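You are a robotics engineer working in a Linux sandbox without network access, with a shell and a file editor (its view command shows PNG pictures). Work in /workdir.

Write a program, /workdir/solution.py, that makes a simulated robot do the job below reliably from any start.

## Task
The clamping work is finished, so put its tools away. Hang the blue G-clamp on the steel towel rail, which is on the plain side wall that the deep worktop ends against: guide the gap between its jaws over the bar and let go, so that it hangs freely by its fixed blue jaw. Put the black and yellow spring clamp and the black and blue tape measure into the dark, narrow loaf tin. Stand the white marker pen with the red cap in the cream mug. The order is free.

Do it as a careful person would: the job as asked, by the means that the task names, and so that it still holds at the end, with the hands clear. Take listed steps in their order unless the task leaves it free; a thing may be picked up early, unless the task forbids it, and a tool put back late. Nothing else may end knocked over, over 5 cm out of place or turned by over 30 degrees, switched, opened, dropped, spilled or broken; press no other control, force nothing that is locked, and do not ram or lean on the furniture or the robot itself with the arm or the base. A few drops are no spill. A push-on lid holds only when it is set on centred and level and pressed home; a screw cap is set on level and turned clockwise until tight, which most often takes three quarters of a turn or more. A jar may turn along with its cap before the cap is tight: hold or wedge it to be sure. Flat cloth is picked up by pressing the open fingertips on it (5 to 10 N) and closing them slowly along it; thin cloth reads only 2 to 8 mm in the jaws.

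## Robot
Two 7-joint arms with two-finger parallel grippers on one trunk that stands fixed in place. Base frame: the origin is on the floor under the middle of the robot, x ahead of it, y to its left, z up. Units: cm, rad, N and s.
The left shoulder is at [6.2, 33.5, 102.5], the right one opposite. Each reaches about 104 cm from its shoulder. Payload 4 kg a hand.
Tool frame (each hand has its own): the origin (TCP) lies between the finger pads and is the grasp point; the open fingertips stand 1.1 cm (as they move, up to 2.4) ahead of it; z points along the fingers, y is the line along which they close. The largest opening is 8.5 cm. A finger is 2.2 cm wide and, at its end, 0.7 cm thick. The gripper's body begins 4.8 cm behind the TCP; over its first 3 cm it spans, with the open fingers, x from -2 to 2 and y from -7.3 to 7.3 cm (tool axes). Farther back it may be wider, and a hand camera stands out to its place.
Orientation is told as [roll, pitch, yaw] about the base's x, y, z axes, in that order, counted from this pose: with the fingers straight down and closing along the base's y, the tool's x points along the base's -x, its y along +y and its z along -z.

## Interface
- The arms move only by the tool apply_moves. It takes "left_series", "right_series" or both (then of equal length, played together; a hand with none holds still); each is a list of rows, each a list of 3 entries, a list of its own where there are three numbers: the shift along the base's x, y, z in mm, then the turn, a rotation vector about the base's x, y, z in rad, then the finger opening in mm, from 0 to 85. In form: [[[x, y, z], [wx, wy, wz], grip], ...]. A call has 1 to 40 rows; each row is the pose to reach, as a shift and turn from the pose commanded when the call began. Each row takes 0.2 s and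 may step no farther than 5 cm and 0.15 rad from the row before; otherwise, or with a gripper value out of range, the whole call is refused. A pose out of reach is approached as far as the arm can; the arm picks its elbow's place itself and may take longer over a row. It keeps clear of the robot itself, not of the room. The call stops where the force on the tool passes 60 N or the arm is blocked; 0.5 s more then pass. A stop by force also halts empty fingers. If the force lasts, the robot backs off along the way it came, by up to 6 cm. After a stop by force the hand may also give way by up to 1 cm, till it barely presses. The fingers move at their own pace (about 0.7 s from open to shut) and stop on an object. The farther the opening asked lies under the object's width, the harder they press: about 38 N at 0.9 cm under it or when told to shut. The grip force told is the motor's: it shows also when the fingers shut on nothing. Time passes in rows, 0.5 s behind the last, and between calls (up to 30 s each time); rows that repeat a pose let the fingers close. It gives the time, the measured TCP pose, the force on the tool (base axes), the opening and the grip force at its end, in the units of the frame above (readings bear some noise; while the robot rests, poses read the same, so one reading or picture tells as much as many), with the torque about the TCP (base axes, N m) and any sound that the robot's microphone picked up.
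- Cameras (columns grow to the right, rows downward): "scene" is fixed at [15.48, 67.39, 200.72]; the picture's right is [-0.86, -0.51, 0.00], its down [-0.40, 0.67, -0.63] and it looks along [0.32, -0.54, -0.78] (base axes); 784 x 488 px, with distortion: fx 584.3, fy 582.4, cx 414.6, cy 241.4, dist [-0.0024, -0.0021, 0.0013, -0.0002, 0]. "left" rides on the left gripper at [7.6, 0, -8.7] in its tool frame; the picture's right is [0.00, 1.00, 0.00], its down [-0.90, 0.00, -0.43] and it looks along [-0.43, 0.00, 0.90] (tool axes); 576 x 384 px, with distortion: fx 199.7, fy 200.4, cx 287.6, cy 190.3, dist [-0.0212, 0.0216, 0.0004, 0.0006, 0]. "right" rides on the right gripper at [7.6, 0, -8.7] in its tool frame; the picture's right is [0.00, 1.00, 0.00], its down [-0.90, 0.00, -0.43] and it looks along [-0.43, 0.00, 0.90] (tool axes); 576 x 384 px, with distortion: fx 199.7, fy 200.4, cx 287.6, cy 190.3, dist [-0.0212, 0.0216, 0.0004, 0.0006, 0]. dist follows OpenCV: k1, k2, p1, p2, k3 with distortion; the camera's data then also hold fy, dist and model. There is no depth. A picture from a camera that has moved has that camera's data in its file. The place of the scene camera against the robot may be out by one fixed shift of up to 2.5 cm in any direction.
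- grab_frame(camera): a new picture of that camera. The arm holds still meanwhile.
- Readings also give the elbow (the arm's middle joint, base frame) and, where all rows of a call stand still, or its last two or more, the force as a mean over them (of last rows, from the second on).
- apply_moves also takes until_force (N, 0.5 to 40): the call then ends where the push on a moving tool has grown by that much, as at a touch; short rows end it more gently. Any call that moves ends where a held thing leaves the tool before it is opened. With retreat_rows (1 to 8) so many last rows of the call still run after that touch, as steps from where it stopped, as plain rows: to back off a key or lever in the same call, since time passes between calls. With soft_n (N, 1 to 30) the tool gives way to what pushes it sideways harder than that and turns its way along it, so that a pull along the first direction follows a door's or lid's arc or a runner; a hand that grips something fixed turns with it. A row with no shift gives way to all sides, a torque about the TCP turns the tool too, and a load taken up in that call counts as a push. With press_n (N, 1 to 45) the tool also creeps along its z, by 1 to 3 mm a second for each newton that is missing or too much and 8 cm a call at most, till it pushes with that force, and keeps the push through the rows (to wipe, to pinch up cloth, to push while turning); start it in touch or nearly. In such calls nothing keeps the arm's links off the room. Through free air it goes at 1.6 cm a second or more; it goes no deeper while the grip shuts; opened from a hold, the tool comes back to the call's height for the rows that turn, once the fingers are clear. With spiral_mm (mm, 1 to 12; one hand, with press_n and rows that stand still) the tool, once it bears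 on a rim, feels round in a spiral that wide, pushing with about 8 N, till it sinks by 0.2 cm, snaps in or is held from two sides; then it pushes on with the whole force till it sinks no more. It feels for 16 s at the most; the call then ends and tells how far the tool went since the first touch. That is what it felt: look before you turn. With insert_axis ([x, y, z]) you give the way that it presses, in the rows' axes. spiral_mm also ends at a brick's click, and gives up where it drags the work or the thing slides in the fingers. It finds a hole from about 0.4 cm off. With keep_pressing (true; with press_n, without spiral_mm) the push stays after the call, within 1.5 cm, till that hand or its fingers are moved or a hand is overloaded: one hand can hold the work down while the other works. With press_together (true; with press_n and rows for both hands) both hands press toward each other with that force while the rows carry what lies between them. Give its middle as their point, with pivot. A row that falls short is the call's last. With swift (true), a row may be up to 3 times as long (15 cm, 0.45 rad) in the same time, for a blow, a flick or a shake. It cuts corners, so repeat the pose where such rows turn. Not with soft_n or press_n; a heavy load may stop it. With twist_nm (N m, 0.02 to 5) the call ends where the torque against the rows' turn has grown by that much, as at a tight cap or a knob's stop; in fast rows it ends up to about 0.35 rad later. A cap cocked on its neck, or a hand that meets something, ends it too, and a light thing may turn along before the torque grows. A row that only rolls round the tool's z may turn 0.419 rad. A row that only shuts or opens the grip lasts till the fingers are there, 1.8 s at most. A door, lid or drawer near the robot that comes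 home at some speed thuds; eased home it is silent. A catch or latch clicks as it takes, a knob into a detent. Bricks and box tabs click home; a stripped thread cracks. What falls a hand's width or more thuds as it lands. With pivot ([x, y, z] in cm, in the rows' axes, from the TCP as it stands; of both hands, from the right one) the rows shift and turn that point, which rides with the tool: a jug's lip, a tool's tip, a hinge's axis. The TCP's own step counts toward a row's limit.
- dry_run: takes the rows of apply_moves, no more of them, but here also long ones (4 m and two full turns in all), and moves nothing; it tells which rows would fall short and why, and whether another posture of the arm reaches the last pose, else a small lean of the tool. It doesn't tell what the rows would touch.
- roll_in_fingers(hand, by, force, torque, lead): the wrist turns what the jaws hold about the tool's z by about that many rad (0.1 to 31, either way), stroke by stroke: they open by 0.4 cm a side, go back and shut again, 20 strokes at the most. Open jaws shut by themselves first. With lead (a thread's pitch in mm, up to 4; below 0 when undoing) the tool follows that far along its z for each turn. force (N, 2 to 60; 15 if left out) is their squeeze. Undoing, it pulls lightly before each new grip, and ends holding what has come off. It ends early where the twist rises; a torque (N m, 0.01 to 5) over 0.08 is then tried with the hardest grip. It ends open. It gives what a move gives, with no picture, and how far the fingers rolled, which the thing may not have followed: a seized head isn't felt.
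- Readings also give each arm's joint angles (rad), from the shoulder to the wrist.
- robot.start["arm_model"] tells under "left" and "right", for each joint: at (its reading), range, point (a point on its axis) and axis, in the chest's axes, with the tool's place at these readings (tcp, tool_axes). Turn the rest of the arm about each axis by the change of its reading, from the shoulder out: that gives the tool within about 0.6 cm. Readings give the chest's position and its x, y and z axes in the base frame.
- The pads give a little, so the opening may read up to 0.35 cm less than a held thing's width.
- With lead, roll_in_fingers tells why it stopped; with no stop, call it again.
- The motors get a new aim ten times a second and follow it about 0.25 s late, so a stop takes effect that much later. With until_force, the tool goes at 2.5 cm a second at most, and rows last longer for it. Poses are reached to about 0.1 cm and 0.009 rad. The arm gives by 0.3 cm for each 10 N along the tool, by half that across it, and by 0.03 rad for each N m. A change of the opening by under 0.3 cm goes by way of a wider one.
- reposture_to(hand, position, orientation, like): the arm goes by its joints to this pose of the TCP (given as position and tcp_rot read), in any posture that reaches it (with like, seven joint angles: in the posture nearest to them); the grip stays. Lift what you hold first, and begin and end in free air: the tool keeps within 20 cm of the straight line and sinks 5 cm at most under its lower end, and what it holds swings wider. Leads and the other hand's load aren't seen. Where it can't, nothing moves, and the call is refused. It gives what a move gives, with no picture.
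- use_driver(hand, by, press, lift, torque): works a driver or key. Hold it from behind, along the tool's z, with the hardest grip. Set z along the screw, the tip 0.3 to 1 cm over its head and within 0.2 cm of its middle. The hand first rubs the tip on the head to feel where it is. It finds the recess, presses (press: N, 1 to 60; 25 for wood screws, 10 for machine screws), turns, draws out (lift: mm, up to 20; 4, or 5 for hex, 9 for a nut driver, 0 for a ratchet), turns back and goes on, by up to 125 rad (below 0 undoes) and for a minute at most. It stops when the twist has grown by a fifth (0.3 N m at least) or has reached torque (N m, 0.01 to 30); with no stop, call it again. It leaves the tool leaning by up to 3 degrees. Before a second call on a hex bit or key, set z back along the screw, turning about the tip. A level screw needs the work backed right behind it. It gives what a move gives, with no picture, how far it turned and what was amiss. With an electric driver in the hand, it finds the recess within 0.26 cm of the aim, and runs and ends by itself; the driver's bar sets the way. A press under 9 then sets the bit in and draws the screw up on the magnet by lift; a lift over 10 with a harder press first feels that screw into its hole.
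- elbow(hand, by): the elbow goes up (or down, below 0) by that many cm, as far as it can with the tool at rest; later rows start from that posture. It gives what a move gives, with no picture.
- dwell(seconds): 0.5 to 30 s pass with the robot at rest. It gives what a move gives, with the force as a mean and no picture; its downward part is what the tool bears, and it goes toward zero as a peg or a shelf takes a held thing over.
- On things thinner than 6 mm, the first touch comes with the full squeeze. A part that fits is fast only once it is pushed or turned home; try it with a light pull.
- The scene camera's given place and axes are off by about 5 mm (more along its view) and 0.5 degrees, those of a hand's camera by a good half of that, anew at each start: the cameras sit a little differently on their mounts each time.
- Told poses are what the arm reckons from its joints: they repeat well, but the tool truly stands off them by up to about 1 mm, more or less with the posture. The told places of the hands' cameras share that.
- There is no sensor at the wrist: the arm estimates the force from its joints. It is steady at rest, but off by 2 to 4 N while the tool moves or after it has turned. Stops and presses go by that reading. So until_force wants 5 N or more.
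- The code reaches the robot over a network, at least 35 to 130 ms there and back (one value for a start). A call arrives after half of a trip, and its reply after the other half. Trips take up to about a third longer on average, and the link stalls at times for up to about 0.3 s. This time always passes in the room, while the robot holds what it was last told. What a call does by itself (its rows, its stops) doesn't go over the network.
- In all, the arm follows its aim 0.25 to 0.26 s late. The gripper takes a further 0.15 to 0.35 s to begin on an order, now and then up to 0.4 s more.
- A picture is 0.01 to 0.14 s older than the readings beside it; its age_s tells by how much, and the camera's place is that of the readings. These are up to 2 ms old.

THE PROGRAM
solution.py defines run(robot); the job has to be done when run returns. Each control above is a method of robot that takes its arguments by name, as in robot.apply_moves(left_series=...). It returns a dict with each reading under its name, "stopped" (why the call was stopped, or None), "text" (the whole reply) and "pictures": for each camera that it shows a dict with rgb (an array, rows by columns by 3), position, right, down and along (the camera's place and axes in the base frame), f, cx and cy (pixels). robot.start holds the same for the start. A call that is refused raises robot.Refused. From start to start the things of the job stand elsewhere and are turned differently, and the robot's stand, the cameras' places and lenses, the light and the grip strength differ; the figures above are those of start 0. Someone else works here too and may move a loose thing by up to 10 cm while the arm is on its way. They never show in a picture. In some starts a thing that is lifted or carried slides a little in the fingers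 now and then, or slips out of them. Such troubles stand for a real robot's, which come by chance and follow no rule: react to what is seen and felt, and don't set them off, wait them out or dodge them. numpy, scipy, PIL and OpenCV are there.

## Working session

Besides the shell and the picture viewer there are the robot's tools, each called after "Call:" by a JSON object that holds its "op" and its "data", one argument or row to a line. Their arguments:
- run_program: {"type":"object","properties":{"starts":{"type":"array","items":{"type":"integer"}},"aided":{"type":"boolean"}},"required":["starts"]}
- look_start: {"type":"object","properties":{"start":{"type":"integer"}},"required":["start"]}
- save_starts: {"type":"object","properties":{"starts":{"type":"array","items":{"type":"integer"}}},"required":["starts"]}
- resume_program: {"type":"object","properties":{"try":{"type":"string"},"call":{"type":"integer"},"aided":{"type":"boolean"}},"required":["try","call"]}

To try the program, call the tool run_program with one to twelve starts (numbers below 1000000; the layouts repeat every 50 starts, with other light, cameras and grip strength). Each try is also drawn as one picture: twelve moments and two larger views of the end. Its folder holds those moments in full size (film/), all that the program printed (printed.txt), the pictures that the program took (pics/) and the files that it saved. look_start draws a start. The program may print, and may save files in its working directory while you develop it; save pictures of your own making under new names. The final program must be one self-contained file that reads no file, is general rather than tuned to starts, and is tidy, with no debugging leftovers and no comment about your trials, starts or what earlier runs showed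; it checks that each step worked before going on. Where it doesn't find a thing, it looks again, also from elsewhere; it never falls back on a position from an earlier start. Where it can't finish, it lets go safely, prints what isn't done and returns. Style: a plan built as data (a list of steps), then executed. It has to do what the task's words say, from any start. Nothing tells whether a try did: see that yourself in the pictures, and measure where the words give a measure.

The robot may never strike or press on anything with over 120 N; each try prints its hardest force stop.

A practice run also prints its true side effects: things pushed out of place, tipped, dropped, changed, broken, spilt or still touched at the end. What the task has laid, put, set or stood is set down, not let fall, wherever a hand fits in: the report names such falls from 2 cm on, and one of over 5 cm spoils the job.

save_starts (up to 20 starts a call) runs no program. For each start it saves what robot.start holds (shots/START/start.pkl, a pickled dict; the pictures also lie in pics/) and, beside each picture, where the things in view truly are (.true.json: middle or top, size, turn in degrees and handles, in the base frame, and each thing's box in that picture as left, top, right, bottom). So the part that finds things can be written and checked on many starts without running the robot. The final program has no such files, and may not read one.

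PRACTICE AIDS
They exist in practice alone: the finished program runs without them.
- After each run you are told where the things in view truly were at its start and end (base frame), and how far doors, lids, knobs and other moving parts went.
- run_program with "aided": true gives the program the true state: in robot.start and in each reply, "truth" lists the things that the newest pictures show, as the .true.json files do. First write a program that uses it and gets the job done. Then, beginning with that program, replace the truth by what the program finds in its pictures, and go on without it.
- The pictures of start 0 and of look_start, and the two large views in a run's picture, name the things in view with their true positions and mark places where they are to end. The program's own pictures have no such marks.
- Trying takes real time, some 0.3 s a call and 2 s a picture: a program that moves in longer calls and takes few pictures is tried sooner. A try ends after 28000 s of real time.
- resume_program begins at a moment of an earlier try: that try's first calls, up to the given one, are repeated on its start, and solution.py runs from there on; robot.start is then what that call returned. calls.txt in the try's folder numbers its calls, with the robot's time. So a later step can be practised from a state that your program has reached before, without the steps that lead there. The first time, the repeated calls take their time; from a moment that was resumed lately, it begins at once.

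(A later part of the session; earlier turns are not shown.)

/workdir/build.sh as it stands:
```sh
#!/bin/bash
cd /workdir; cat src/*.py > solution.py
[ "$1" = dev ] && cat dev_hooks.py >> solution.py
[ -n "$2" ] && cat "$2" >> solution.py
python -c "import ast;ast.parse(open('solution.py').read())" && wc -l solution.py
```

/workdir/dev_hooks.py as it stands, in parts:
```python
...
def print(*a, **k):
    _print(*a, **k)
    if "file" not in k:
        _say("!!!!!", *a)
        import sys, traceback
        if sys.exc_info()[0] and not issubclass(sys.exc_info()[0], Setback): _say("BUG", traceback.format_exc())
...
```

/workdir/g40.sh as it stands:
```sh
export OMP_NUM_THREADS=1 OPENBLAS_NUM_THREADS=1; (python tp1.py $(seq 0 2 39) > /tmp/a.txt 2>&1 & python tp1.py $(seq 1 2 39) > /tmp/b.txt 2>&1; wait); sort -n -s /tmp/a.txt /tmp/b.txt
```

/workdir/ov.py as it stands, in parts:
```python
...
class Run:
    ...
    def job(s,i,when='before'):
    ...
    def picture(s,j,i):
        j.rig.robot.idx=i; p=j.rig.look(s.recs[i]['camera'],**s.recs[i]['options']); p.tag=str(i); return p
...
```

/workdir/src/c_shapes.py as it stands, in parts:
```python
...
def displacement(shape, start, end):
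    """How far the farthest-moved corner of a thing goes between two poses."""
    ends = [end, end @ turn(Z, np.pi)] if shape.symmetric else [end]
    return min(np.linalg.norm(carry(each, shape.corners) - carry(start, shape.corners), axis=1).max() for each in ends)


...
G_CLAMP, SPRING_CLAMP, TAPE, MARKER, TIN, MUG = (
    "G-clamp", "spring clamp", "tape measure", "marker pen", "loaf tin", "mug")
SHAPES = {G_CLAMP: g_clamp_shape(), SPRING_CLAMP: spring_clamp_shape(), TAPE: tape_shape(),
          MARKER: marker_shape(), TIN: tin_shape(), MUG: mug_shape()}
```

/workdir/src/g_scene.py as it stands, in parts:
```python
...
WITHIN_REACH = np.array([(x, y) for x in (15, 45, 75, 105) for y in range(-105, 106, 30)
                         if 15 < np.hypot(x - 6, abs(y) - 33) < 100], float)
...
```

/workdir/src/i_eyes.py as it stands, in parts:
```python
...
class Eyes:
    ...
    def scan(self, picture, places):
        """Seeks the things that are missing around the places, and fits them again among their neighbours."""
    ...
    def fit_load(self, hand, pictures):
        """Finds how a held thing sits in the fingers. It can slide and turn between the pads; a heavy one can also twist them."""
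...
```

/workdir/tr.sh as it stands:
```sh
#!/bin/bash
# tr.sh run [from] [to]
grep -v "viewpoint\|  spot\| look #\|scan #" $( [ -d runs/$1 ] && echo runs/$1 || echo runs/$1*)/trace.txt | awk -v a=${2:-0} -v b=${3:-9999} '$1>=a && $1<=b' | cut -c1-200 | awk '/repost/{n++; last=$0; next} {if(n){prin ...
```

```bash
cd /workdir && grep -n "look #4[6-9]\|look #5[0-1]\|fit_load" runs/034_start208/trace.txt | cut -c1-200 | tail -20; grep -n "scan #[01]s" runs/034_start208/trace.txt | cut -c1-260; cat src/d_vision.py
```

```text
98: 127.5  56    fit_load #11l d0.82 at[-2.  -2.7  1. ] z[-0.22 -0.05 -0.98] y[ 0.22 -0.97 -0.  ]
109: 146.2  60    fit_load #12l #13r d1.50 at[-2.2 -2.7  0.1] z[-0.12 -0.03 -0.99] y[ 0.22 -0.97  0.  ]
312: 404.5 142    fit_load #38l d0.56 at[ 4.7  0.  -0. ] z[-0.27 -0.   -0.96] y[ 0. -1. -0.]
323: 426.6 145    fit_load #39l #40r d0.36 at[ 4.8 -0.   0.2] z[-0.23 -0.   -0.97] y[ 0. -1. -0.]
370: 497.6 158 look #46l [ 54.  29. 117.]
371: 497.6 160    fit_load #46l d3.11 at[-3.5 -0.  -0.1] z[ 0.23 -0.51 -0.83] y[0.97 0.01 0.25]
378: 513.6 162 look #47l [ 57.  37. 119.]
379: 513.6 162 look #48r [ 59.  14. 124.]
380: 513.6 163    fit_load #47l #48r d0.39 at[-3.5  0.1 -0.1] z[ 0.22 -0.47 -0.86] y[0.97 0.01 0.25]
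392: 542.4 164 look #49r [ 62.  22. 124.]
393: 542.4 165    fit_load #49r d10.12 at[2.9 1.7 1.3] z[0.63 0.37 0.68] y[ 0.3  -0.93  0.23]
406: 572.0 168 look #50l [ 45.  34. 121.]
407: 572.0 168 look #51r [ 51.  15. 117.]
408: 572.0 170    fit_load #50l #51r d3.41 at[4.  2.8 1.8] z[0.47 0.56 0.68] y[ 0.43 -0.82  0.38]
416: 587.7 171    fit_load #52r d1.65 at[3.6 2.8 3. ] z[0.47 0.43 0.77] y[ 0.43 -0.88  0.23]
423: 587.7 173    fit_load #53r d1.47 at[3.2 2.6 3.6] z[0.48 0.28 0.83] y[ 0.48 -0.88  0.02]
431: 619.3 195    fit_load #54l #55r d4.76 at[2.1 2.2 2.5] z[0.69 0.03 0.72] y[ 0.33 -0.9  -0.28]
437: 625.8 198    fit_load #56l #57r d9.42 at[0.1 2.  1.7] z[-0.07  0.34  0.94] y[ 0.04 -0.94  0.34]
446: 640.0 200    fit_load #58l #59r d1.42 at[-0.1  1.8  1. ] z[-0.13  0.5   0.85] y[-0.04 -0.86  0.5 ]
452: 645.3 202    fit_load #60l #61r d0.00 at[-0.1  1.8  1. ] z[-0.13  0.5   0.85] y[-0.04 -0.86  0.5 ]
3:   0.0  10    scan #0s G-(65.2 21.9 91.0 y63) mu(22.0 71.9 90.0 y-9) sp(42.9 34.0 91.2 y-44) lo(45.4 50.8 90.0 y136) ma(6.0 67.9 90.9 y119)
13:  30.6  12    scan #1s G-(65.2 21.9 91.0 y63) mu(22.0 71.9 90.0 y-9) sp(42.9 34.0 91.2 y-44) lo(45.4 50.8 90.0 y136) ma(6.0 67.9 90.9 y119)


# ------------------------------------------------------------------- vision

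COLOUR_WEIGHTS = {"blue": 1.0, "yellow": 1.0, "red": 1.0, "red-dot": 1.0, "cream": 1.0,
                  "dark": 0.6, "hollow": 0.6, "shaded": 0.5, "steel": 0.4, "white": 0.3}


class Picture:
    """A camera picture as hue and lightness, with the distance at which the robot blocks each pixel."""

    def __init__(self, data, robot_balls):
        self.eye = np.array(data["position"], float)
        self.axes = np.array([data["right"], data["down"], data["along"]], float).T
        self.focal = np.array([data["f"], data.get("fy", data["f"])])
        self.centre = np.array([data["cx"], data["cy"]])
        self.lens = data.get("dist", np.zeros(5))
        logs = np.log(cv2.GaussianBlur(np.asarray(data["rgb"], np.float32), (0, 0), 0.7) + 6)
        self.light = logs.mean(axis=2)
        hue = logs[..., :2] - logs[..., 1:]
        hue -= np.median(hue[self.light > np.median(self.light)], axis=0)
        self.cover = self._cover(robot_balls)
        self.layers = np.dstack([hue, self.light, self.cover])

    def _cover(self, balls):
        rows, columns = self.light.shape
        rays = self.rays(np.dstack(np.meshgrid(np.arange(1.5, columns, 4), np.arange(1.5, rows, 4))))
        cover = np.full(rays.shape[:2], 999, np.float32)
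        for centre, radius in zip(balls[:, :3] - self.eye, balls[:, 3]):
            distance = np.linalg.norm(centre)
            if distance > radius + 2:
                hit = rays @ centre > np.sqrt(distance ** 2 - radius ** 2)
                cover[hit] = np.minimum(cover[hit], distance - radius)
        return cv2.resize(cover, (columns, rows), interpolation=cv2.INTER_NEAREST)

    def rays(self, pixels):
        plane = (pixels - self.centre) / self.focal
        return unit(plane @ self.axes[:, :2].T + self.axes[:, 2])

    def pixels(self, points):
        local = ((points - self.eye) @ self.axes).astype(np.float32)
        depth = np.maximum(local[..., 2], 1e-3)
        x, y = np.clip(local[..., 0] / depth, -3, 3), np.clip(local[..., 1] / depth, -3, 3)
        k1, k2, p1, p2, k3 = map(float, self.lens)
        r = np.minimum(x * x + y * y, 3.5)
        scale = 1 + r * (k1 + r * (k2 + r * k3))
        u = (x * scale + 2 * p1 * x * y + p2 * (r + 2 * x * x)) * float(self.focal[0]) + float(self.centre[0])
        v = (y * scale + 2 * p2 * x * y + p1 * (r + 2 * y * y)) * float(self.focal[1]) + float(self.centre[1])
        return np.where(local[..., 2] > 1, u, np.float32(-9)), v

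    def sample(self, layers, points):
        """The layers' values where a grid of points appears; zero outside the picture."""
        return cv2.remap(layers, *self.pixels(points), cv2.INTER_LINEAR)


def colour_maps(reddish, yellowish, light, glint, sparkle):
    """How surely each pixel shows each colour, from 0 to 1.

    light is relative to the wider surroundings and glint to the nearest ones; sparkle is fine contrast.
    """
    blue = ramp(-yellowish - 0.5 * reddish, 0.10, 0.30)
    yellow = ramp(yellowish - np.maximum(reddish - 0.2, 0), 0.20, 0.50)
    red = ramp(reddish - 0.7 * np.maximum(yellowish, 0), 0.15, 0.50)
    cream = ramp(yellowish, 0.03, 0.11) * ramp(reddish - 0.4 * yellowish, 0.14, 0.06)
    plain = 1 - np.maximum(np.maximum(blue, yellow), red)
    dark = plain * ramp(light, -0.35, -0.85)
    return {"blue": blue, "yellow": yellow, "red": red, "red-dot": red, "cream": cream,
            "shaded": cream * ramp(light, -0.15, -0.5), "dark": dark, "hollow": dark,
            "white": plain * ramp(glint, 0.0, 0.08), "steel": plain * ramp(sparkle, 0.015, 0.06)}


@dataclass
class Sighting:
    """match: how well the visible share of the thing has its colours; outline: how well its edges fit."""
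    pose: np.ndarray = None
    match: float = 0.0
    visible: float = 0.0
    outline: float = 0.0

    @property
    def merit(self):
        return self.match * self.visible + min(self.match, 0.15) * (1 - self.visible)

    @property
    def rank(self):
        return self.merit + self.outline

    @property
    def likeness(self):
        """How good the match is, however much of the thing shows."""
        return self.match + self.outline / max(self.visible, 0.5)

    def refutes(self, rival):
        """Whether it is clearly the better one, and not merely because the other is hidden."""
        return rival.visible > 0.3 and self.match > rival.match + 0.1 and self.rank > rival.rank + 0.25


class Patch:
    """The part of a picture that falls on a square plane, made ready to compare with one shape."""

    def __init__(self, picture, shape, plane, half, scale, others):
        self.shape, self.plane, self.scale, self.middle = shape, plane, scale, int(half * scale)
        self.to_plane = inverse(plane)
        self.eye = carry(self.to_plane, picture.eye[None])[0]
        self.offsets = np.arange(-self.middle, self.middle + 1) / scale
        points = plane[:3, 3] + self.offsets[None, :, None] * plane[:3, 0] + self.offsets[:, None, None] * plane[:3, 1]
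        reddish, yellowish, light, cover = np.moveaxis(picture.sample(picture.layers, points), -1, 0)
        free = cover > np.linalg.norm(points - picture.eye, axis=-1) + 3
        light = np.where(free, light - np.percentile(light[free], 75), 0) if free.any() else 0 * light
        maps = colour_maps(reddish, yellowish, light, light - self._blur(light, 1.2),
                           self._blur(abs(light - self._blur(light, 0.4)), 0.25))
        shown = np.dstack([maps[colour] for colour in shape.colours]).astype(np.float32)
        telling = np.array([COLOUR_WEIGHTS[colour] == 1 for colour in shape.colours])
        self.known = free[..., None] | (telling & (shown > 0.5))
        for neighbour, pose in others:
            outline = cv2.dilate(self.draw(pose, neighbour).max(axis=2), np.ones((3, 3))) > 0
            nearer = np.linalg.norm(pose[:3, 3] - picture.eye) < np.linalg.norm(plane[:3, 3] - picture.eye) + 4
            if nearer and not (neighbour.walls and neighbour.parts[0].box.at(pose).distance(plane[:3, 3]) < 0):
                self.known[outline] &= telling & (shown[outline] > 0.5)
            self.known[outline] &= [colour.replace("hollow", "dark") not in neighbour.colours for colour in shape.colours]
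        self.shown = np.where(self.known, shown, 0).astype(np.float32)
        self.weights = np.array([COLOUR_WEIGHTS[colour] for colour in shape.colours], np.float32)
        by_light = [colour in ("dark", "hollow") for colour in shape.colours]
        relief = (np.where(by_light, -3 * light[..., None], self.shown) * self.known).astype(np.float32)
        relief -= self._known_mean(relief, 0.6)
        by_contrast = [colour in ("steel", "white") for colour in shape.colours]
        usual = np.maximum(self._known_mean(self.shown, 2.5) * by_contrast, 0.5) if any(by_contrast) else 0.5
        self.gain = (self.known * self.weights * (self.shown - usual + relief)).astype(np.float32)

    def _blur(self, layers, width):
        return cv2.GaussianBlur(layers, (0, 0), width * self.scale).reshape(layers.shape)

    def _known_mean(self, layers, width):
        return self._blur(layers, width) / np.maximum(self._blur(self.known.astype(np.float32), width), 1e-3)

    def draw(self, pose, shape=None):
        """One layer for each of the shape's colours, set where the camera would see it."""
        shape, local = shape or self.shape, self.to_plane @ pose
        rays = carry(local, shape.corners) - self.eye
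        reach = abs(self.eye[2]) / np.maximum(-np.sign(self.eye[2]) * rays[:, 2], 0.5)
        spots = (((self.eye[:2] + rays[:, :2] * reach[:, None]) * self.scale + self.middle) * 16).astype(np.int32)
        canvas = np.zeros((len(self.offsets), len(self.offsets), len(shape.colours)), np.float32)
        for i in np.argsort(-np.linalg.norm(carry(local, shape.middles) - self.eye, axis=1)):
            hull = cv2.convexHull(spots[shape.spans[i]:shape.spans[i + 1]])
            cv2.fillConvexPoly(canvas, hull, shape.paints[i], shift=4)
        return canvas

    def fit(self, pose):
        """Area by which the picture bears a pose out."""
        return float(np.vdot(self.draw(pose), self.gain)) / self.scale ** 2

    def _ring(self, canvas):
        layer = canvas[..., self.shape.colours.index(self.shape.key)]
        inner, outer = (cv2.dilate(layer, cv2.getStructuringElement(cv2.MORPH_ELLIPSE, (size, size)))
                        for size in (2 * int(width * self.scale) + 1 for width in (0.8, 2.8)))
        return outer - inner

    def judge(self, pose):
        """The sighting of the thing at a pose. A crisp outline makes up for some of the colour that an edge-on view lacks."""
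        canvas, key = self.draw(pose), self.shape.colours.index(self.shape.key)
        visible = (canvas * self.known).sum(axis=(0, 1))
        matched = (canvas * self.shown).sum(axis=(0, 1)) / (visible + 0.1 * self.scale ** 2)
        ring = self._ring(canvas) * self.known[..., key]
        spill = (ring * self.shown[..., key]).sum() / (ring.sum() + 1)
        match = min(matched[key], np.average(matched, weights=self.weights * (visible > 0) + 1e-6)) - spill
        areas = canvas.sum(axis=(0, 1)) + 1
        outline = np.vdot(canvas, self.gain) / (areas @ self.weights)
        return Sighting(pose, max(match, min(outline, 1.5 * match)), np.average(visible / areas, weights=self.weights), outline)

    def sweep(self, pose):
        """A rough match for the pose shifted to each pixel of the plane."""
        canvas, key = self.draw(pose), self.shape.colours.index(self.shape.key)
        ring = self._ring(canvas)
        areas = canvas.sum(axis=(0, 1))
        weights = self.weights * (areas > 3 * self.scale ** 2)
        stencil = canvas / (areas + 1) * weights / (weights.sum() + 0.01)
        stencil[..., key] -= ring / (ring.sum() + 1)
        rows, columns = np.nonzero(stencil.any(axis=2))
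        top, left = rows.min(initial=self.middle), columns.min(initial=self.middle)
        stencil = stencil[top:rows.max(initial=self.middle) + 1, left:columns.max(initial=self.middle) + 1]
        shown = np.where(self.known, self.shown, np.float32(0.25))
        return sum(cv2.filter2D(shown[..., i], -1, stencil[..., i], anchor=(int(self.middle - left), int(self.middle - top)))
                   for i in range(len(self.weights)))


def polish(score, pose, frame, freedoms, step=0.7, lever=6.0):
    """Climbs to the best pose nearby; freedoms index the frame's three shifts and three turns."""
    def moved(amounts):
        motion = np.zeros(6)
        motion[freedoms] = amounts
        change = shift(motion[:3])
        change[:3, :3] = cv2.Rodrigues(motion[3:] / lever)[0]
        return frame @ change @ inverse(frame) @ pose

    best = np.zeros(len(freedoms))
    for size in (step, -step / 2):
        simplex = best + size * np.eye(len(best) + 1, len(best), -1)
        best = minimize(lambda amounts: -score(moved(amounts)), best, method="Nelder-Mead",
                        options={"initial_simplex": simplex, "xatol": 0.06, "fatol": np.inf}).x
    return moved(best)


def close_patch(picture, shape, poses, others):
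    """A patch that faces the camera and takes in the thing at a pose, or at each of several."""
    places = carry(poses, shape.centre[None]).reshape(-1, 3)
    middle = places.mean(axis=0)
    half = shape.radius + 4 + np.linalg.norm(places - middle, axis=1).max()
    return Patch(picture, shape, facing(middle, middle - picture.eye, picture.axes[:, 0]), half, min(5.0, 100 / half), others)


def settle(shape, picture, pose, others):
    """Fits a thing that rests on a level surface near a given pose."""
    patch = close_patch(picture, shape, pose, others)
    return patch.judge(polish(patch.fit, pose, shift(pose[:3, 3]), [0, 1, 5]))


def prop_up(shape, picture, sighting, others):
    """The sighting, or a clearly better one in which the thing leans on something, its lowest corner on the worktop."""
    if sighting.visible < 0.5:
        return sighting
    middle = carry(sighting.pose, shape.centre[None])[0]
    patch, sight = close_patch(picture, shape, sighting.pose, others), unit(picture.eye - middle)

    def grounded(pose):
        return shift(sight * (WORKTOP - carry(pose, shape.corners)[:, 2].min()) / max(sight[2], 0.3)) @ pose

    def score(pose):
        return patch.fit(grounded(pose)) - 2 * np.linalg.norm(pose[2, :3] - sighting.pose[2, :3]) ** 2

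    seeds = about(middle, 0.35 * np.array([0 * X, X, -X, Y, -Y])) @ sighting.pose
    best = patch.judge(grounded(max((polish(score, seed, shift(middle), [0, 1, 3, 4, 5]) for seed in seeds), key=score)))
    return best if best.rank > sighting.rank + 0.06 and np.linalg.norm((best.pose - sighting.pose)[2, :3]) > 0.25 else sighting


def guesses(shape, picture, place, reach, others, level):
    """Rough matches (score, pose) for a thing that rests within reach of a place."""
    plane = shift(place[0], place[1], level + carry(shape.rests[0], shape.centre[None])[0, 2])
    patch = Patch(picture, shape, plane, reach + shape.radius + 3, min(2.5, 22 / shape.radius), others)
    if patch.shown[..., shape.colours.index(shape.key)].max() < 0.5:
        return
    yaws = np.radians(np.arange(0, 180 if shape.symmetric else 360, 12))
    poses = np.array([flat(place[0], place[1], yaw, level) @ rest for rest in shape.rests for yaw in yaws])
    scores = np.array([patch.sweep(pose) for pose in poses])
    xs, ys = np.meshgrid(patch.offsets, patch.offsets)
    scores[:, np.maximum(abs(xs), abs(ys)) > reach] = -9
    for _ in range(5):
        index, row, column = np.unravel_index(scores.argmax(), scores.shape)
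        x, y = xs[row, column], ys[row, column]
        yield scores[index, row, column], shift(x, y, 0) @ poses[index]
        alike = apart(poses, poses[index])[1] < 0.7
        scores[alike[:, None, None] & (np.hypot(xs - x, ys - y) < shape.radius / 2)] = -9


def seek(shape, picture, places, reach, others, level=WORKTOP, allowed=lambda place: True):
    """The best match for a thing that rests near one of the places, if anything there has its colour."""
    rough = [guess for place in places for guess in guesses(shape, picture, place, reach, others, level)]
    rough = sorted((guess for guess in rough if allowed(guess[1][:2, 3])), key=lambda guess: -guess[0])
    sightings = [settle(shape, picture, pose, others) for score, pose in rough[:8] if score > rough[0][0] - 0.25]
    return max(sightings, key=lambda sighting: sighting.rank, default=Sighting())
```

```bash
cd /workdir && cat > t_b.py <<'E'
from ov import *
import warnings; warnings.simplefilter("ignore")
r=Run('034_start208')
j=r.job(49); h,=j.rig.loads; was=j.rig.loads[h].pose.copy(); p=r.picture(j,49); j.eyes.fit_load(h,[p]); print('fit 49 d',displacement(SHAPES[G_CLAMP],was,j.rig.loads[h].pose))
for i in (0,1):
    j=r.job(i); j.scene.last_seen={}; j.scene.taken_from={}; p=r.picture(j,i); j.eyes.scan(p,WITHIN_REACH); print(i,{n[:2]:P[:3,3].round(1) for n,P in j.scene.poses.items()})
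print([(t['name'],t.get('middle')) for t in r.recs[0]['truth']][:20] if isinstance(r.recs[0]['truth'],list) else r.recs[0]['truth'])
E
python t_b.py; ./tr.sh 034_start200 | grep -v "mvmoves\|repost" | sed -n '/hang the G/,$p' | cut -c1-200 | head -60
```

```text
fit 49 d 1.3435478102897722
0 {'G-': array([65.2, 21.9, 91. ]), 'mu': array([22. , 71.9, 90. ]), 'sp': array([42.9, 34. , 91.2]), 'ta': array([28.2, 45.8, 93.3]), 'lo': array([45.4, 50.8, 90. ]), 'ma': array([ 6. , 67.9, 90.9])}
1 {'G-': array([65.2, 21.9, 91. ]), 'mu': array([22. , 71.9, 90. ]), 'sp': array([42.9, 34. , 91.2]), 'lo': array([45.4, 50.8, 90. ]), 'ma': array([ 6. , 67.9, 90.9]), 'ta': array([28.2, 45.8, 93.3])}
[('spring clamp', None), ('loaf tin', None), ('tape measure', None), ('marker pen', None), ('mug', None), ('g clamp', None), ('towel rail', None), ('13 amp fuse', None), ('mug', None), ('flat bit', None)]
 294.6 70 ===== hang the G-clamp on the towel rail
 294.6 79 best grasp G-clamp right c20.1 lean24 w7.7
 294.6 86 TURN G-clamp right c-21.9 lean24 w7.7 from (82.0 -7.2 91.0 y-167) to (77.0 -14.4 91.5 y132) tip [-0.9 1.1 -1.5]
 329.9 87 mv r (79.6 -8.6 96.2 y11) w8.50/0 F [-0. -1. 1.] 
 329.9 88 confirm #33r G-clamp True
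 333.8 88 mv r (81.7 -8.1 91.8 y10) w8.50/0 F [ 0. -2. 0.] 
 335.7 88 mv r (81.7 -8.1 91.8 y10) w7.64/33 F [-0. 0. 2.] 
 336.8 88 mv r (81.6 -8.3 91.8 y11) w7.59/33 F [-0. 0. -2.] 
 338.0 88 mv r (81.0 -9.5 92.3 y0) w7.59/33 F [-0. 0. -5.] 
 339.4 88 mv r (79.9 -11.0 92.1 y-11) w7.59/33 F [ 1. 1. -4.] 
 340.8 88 mv r (78.6 -12.3 92.0 y-23) w7.59/32 F [-0. -1. -5.] 
 342.1 88 mv r (77.5 -13.7 92.1 y-36) w7.59/33 F [ 0. 0. -4.] 
 343.5 88 mv r (76.2 -14.9 92.0 y-47) w7.59/33 F [-0. 1. -6.] 
 344.9 88 mv r (76.2 -14.9 92.1 y-47) w8.50/0 F [-1. 1. -1.] 
 347.4 88 mv r (76.2 -15.0 104.0 y-50) w8.50/0 F [-1. -0. -1.] 
 353.7 98 best grasp G-clamp right c13.8 lean34 w2.3
 353.7 105 PICK G-clamp right c13.8 lean34 w2.3 at[-3.6 0.3 0.4] z[ 0. -0.41 -0.91] y[-1. -0. 0.] bite0.73
 377.0 107 mv r (78.9 -17.6 104.6 y42) w4.32/0 F [-0. -0. -0.] 
 380.9 107 mv r (77.1 -19.0 96.9 y42) w4.32/0 F [-1. 1. 1.] 
 380.9 108 confirm #36r G-clamp True
 385.1 108 mv r (79.1 -17.3 92.7 y43) w4.32/0 F [ 1. 0. -0.] 
 386.8 108 mv r (79.1 -17.2 92.7 y43) w2.21/33 F [ 0. 2. -0.] 
 393.2 108 mv r (83.4 -16.7 106.9 y71) w2.21/34 F [ 1. -1. -7.] 
 395.0 108 mv r (83.4 -16.6 115.4 y71) w2.21/33 F [ 2. 0. -8.] 
 395.0 109 fit_load #37r d0.55 at[-3.6 0.1 0.1] z[-0.01 -0.38 -0.93] y[-1. 0.02 0. ]
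 395.0 109 PLACE towel rail right c13.9 lean67 w2.2 (47.8 -55.6 104.1 y-35)
 395.0 111 HANDOVER at[ 4.3 3.7 -0.5] z[-0.59 -0. -0.81] y[ 0. -1. -0.]
 401.8 112 REFUSED right from [0.876, 0.728, 1.054, 1.463, 0.236, -0.199, 0.262] to [0.63, 0.82, 0.36, 1.51, -0.74, -1.09, 0.64] other [0.014, -0.251, 0.003, 1.251, 0.007, 1.848, 1.59]
 401.8 112 REFUSED right from [0.876, 0.728, 1.054, 1.463, 0.236, -0.199, 0.262] to [0.75, 0.77, 0.7, 1.49, -0.25, -0.64, 0.45] other [0.014, -0.251, 0.003, 1.251, 0.007, 1.848, 1.59]
 405.2 112 REFUSED right from [0.745, 0.77, 0.696, 1.485, -0.25, -0.641, 0.461] to [0.63, 0.82, 0.36, 1.51, -0.74, -1.09, 0.64] other [0.014, -0.251, 0.003, 1.251, 0.007, 1.848, 1.59]
 417.9 113 REFUSED left from [-0.255, 0.887, -0.672, 1.203, -1.096, 0.738, 1.117] to [-0.19, 1.12, -0.9, 1.25, -1.94, 0.58, 0.99] other [0.63, 0.817, 0.365, 1.51, -0.742, -1.082, 0.634]
 422.3 115 fit_load #38l #39r d0.93 at[-3.6 -0.3 0.8] z[-0.02 -0.36 -0.93] y[-1. 0.02 0.01]
 426.3 115 mv l (81.9 -4.3 114.2 y33) w4.21/0 F [-2. 5. -3.] 
 427.3 115 mv l (82.3 -4.8 113.7 y34) w4.21/0 F [1. 0. 1.] 
 431.1 115 mv l (87.1 -11.1 115.1 y34) w4.21/0 F [0. 0. 1.] 
 432.6 115 mv l (87.0 -11.1 115.0 y34) w2.24/33 F [ 0. -0. 0.] 
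 434.2 115 mv r (83.5 -17.4 121.2 y122) w4.16/0 F [ 1. -1. -3.] 
 436.8 115 mv r (76.1 -15.9 118.3 y122) w4.16/0 F [ 1. 0. -2.] 
 449.8 116 fit_load #40l d0.56 at[ 4.4 3.7 -0.6] z[-0.57 -0. -0.82] y[-0.03 -1. 0.03]
 449.8 116 PLACE towel rail None 
 449.8 119 HANDOVER at[-0.7 1. 1.9] z[0. 0. 1.] y[-0. 1. 0.]
 455.3 119 mv r (31.0 -32.9 130.6 y91) w8.50/0 F [-0. 0. -1.] 
 467.6 121 fit_load #41l #42r d2.09 at[ 4.4 3.7 -0.8] z[-0.5 0.08 -0.86] y[-0.07 -1. -0.05]
 470.4 121 mv r (40.4 -19.7 118.5 y26) w8.50/0 F [ 0. -0. 0.] 
 474.3 121 mv r (36.6 -12.4 118.2 y26) w8.50/0 F [-0. 1. -0.] 
 476.2 121 mv r (36.6 -12.5 118.1 y26) w7.64/32 F [-1. -2. -1.] 
 477.7 121 mv l (40.6 -10.6 113.6 y-5) w4.24/0 F [-1. 2. -0.] 
 479.5 121 mv l (41.0 -2.8 112.1 y-5) w4.24/0 F [-1. 0. -0.] 
 486.0 122 fit_load #43r d2.87 at[-0.9 1.3 2. ] z[0.1 0.29 0.95] y[ 0.02 0.96 -0.29]
 486.0 122 PLACE towel rail None 
 486.0 122 !!!!! hang the G-clamp on the towel rail: the right hand has no way to the towel rail in this grasp
 486.0 122 ===== False
 486.0 122 ===== set down what is held
 486.0 123 fit_load #44r d0.96 at[-1. 1.2 2. ] z[0.17 0.23 0.96] y[ 0.05 0.97 -0.24]
 486.0 124 PLACE worktop right c2.6 lean12 w7.6 (77.3 -14.0 91.2 y30)
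 501.7 128 fit_load #45l #46r d1.11 at[-0.7 1.2 1.7] z[0.1 0.26 0.96] y[ 0.01 0.96 -0.26]
 501.7 129 PLACE worktop right c2.1 lean24 w7.5 (77.3 -14.0 91.8 y60)
 507.9 131 fit_load #47l #48r d0.00 at[-0.7 1.2 1.7] z[0.1 0.26 0.96] y[ 0.01 0.96 -0.26]
 507.9 131 PLACE worktop right c1.1 lean24 w7.5 (77.3 -14.0 91.8 y60)
 512.5 131 mv r (77.6 -15.2 99.7 y63) w7.51/30 F [-0. 0. -6.] 
```

```bash
cd /workdir && time ONLY=ta ./g40.sh | cut -c1-150
```

```text
0 | ta:L(-0.4,-0 y) l36 r0 c3.2 b1.57 put l38 c1.4 z3.8 v1 10s | 
1 | ta:L(0.0,0 y) l0 r0 c2.0 b1.70 put l24 c1.2 z3.9 v1 11s | 
2 | ta:L(0.4,0 y) l36 r0 c3.0 b1.57 put l36 c1.5 z3.6 v1 10s | 
3 | ta:L(0.0,0 y) l12 r11 c4.3 b1.10 put l9 c1.3 z3.8 v1 4s | 
4 | ta:R(0.2,0 y) l12 r0 c2.2 b1.79 put l12 c1.3 z3.6 v1 12s | 
5 | ta:L(0.2,0 y) l12 r0 c1.9 b1.79 put l27 c1.3 z3.9 v1 8s | 
6 | ta:L(0.1,0 y) l12 r0 c3.0 b1.59 put l12 c0.7 z3.6 v1 5s | 
7 | ta:L(0.0,0 y) l0 r0 c2.8 b1.50 put l0 c0.9 z3.6 v1 6s | 
8 | ta:L(0.1,0 y) l12 r0 c2.3 b1.59 put l12 c0.8 z3.6 v1 8s | 
9 | ta:L(0.0,0 y) l0 r0 c1.8 b1.70 put l0 c1.1 z3.6 v1 8s | 
10 | ta:L(-0.2,-0 y) l12 r0 c1.7 b1.79 put l0 c1.3 z4.2 v1 12s | 
11 | ta:L(-0.1,-0 y) l12 r0 c2.5 b1.59 put l12 c0.8 z3.6 v1 10s | 
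12 | ta:L(-0.4,-0 y) l25 r5 c2.6 b1.60 put l33 c1.8 z3.9 v1 5s | 
13 | ta:L(0.2,0 y) l12 r0 c1.8 b1.79 put l0 c1.4 z4.2 v1 11s | 
14 | ta:L(0.0,0 y) l0 r0 c3.1 b1.50 put l0 c1.0 z3.6 v1 10s | 
15 | ta:L(0.0,0 y) l0 r0 c2.0 b1.70 put l0 c1.4 z3.6 v1 10s | 
16 | ta:L(0.0,0 y) l6 r5 c2.9 b1.31 put l9 c0.8 z3.8 v1 11s | 
17 | ta:L(0.0,-0 x) l0 r0 c4.1 b1.20 put l22 c1.9 z4.5 v1 11s | 
18 | ta:L(0.0,0 y) l6 r5 c3.2 b1.31 put l0 c0.7 z3.6 v1 5s | 
19 | ta:L(0.0,0 y) l6 r5 c3.6 b1.31 put l0 c1.0 z3.6 v1 8s | 
20 | ta:L(-0.1,-0 y) l12 r0 c2.8 b1.59 put l12 c1.1 z3.6 v1 9s | 
21 | ta:L(-0.0,0 x) l24 r0 c4.5 b1.34 put l33 c2.1 z4.7 v1 12s | 
22 | ta:L(0.4,0 y) l24 r0 c1.9 b1.80 put l27 c1.4 z3.8 v1 11s | 
23 | ta:L(0.3,0 y) l24 r0 c2.4 b1.61 put l24 c1.1 z3.6 v1 10s | 
24 | ta:L(0.0,0 y) l0 r0 c1.9 b1.70 put l24 c1.3 z3.9 v1 11s | 
25 | ta:L(0.1,0 y) l12 r0 c2.2 b1.59 put l12 c0.6 z3.6 v1 10s | 
26 | ta:L(0.0,0 y) l0 r0 c2.7 b1.50 put l0 c0.8 z3.6 v1 9s | 
27 | ta:L(-0.1,-0 y) l12 r0 c1.8 b1.59 put l12 c0.6 z3.6 v1 11s | 
28 | ta:L(0.4,0 y) l24 r0 c1.8 b1.80 put l33 c1.5 z3.9 v1 11s | 
29 | ta:L(0.0,0 y) l6 r5 c2.9 b1.31 put l9 c1.0 z3.8 v1 10s | 
30 | ta:L(-0.4,-0 y) l27 r11 c3.4 b1.39 put l27 c1.1 z3.8 v1 9s | 
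31 | ta:L(0.2,0 y) l12 r0 c1.7 b1.79 put l0 c1.5 z4.2 v1 13s | 
32 | ta:L(0.4,0 y) l24 r0 c1.8 b1.80 put l27 c1.2 z3.8 v1 12s | 
33 | ta:L(-0.1,-0 y) l12 r0 c3.0 b1.59 put l12 c0.8 z3.6 v1 9s | 
34 | ta:L(0.0,0 y) l0 r0 c2.0 b1.70 put l24 c1.4 z3.9 v1 9s | 
35 | ta:L(-0.2,-0 y) l12 r0 c2.1 b1.79 put l12 c1.3 z3.6 v1 8s | 
36 | ta:L(0.0,0 y) l0 r0 c2.2 b1.50 put l0 c0.9 z3.6 v1 10s | 
37 | ta:L(-0.1,-0 y) l13 r5 c3.0 b1.40 put l12 c0.8 z3.6 v1 7s | 
38 | ta:L(0.0,0 y) l0 r0 c1.9 b1.70 put l0 c1.2 z3.6 v1 10s | 
39 | ta:L(0.2,0 y) l12 r0 c2.1 b1.79 put l12 c1.2 z3.6 v1 11s | 
real	3m16.262s
user	5m29.687s
sys	0m50.988s
```

```bash
cd /workdir && ./build.sh dev && rm -rf src_035 && cp -r src src_035
```

```text
2567 solution.py
```

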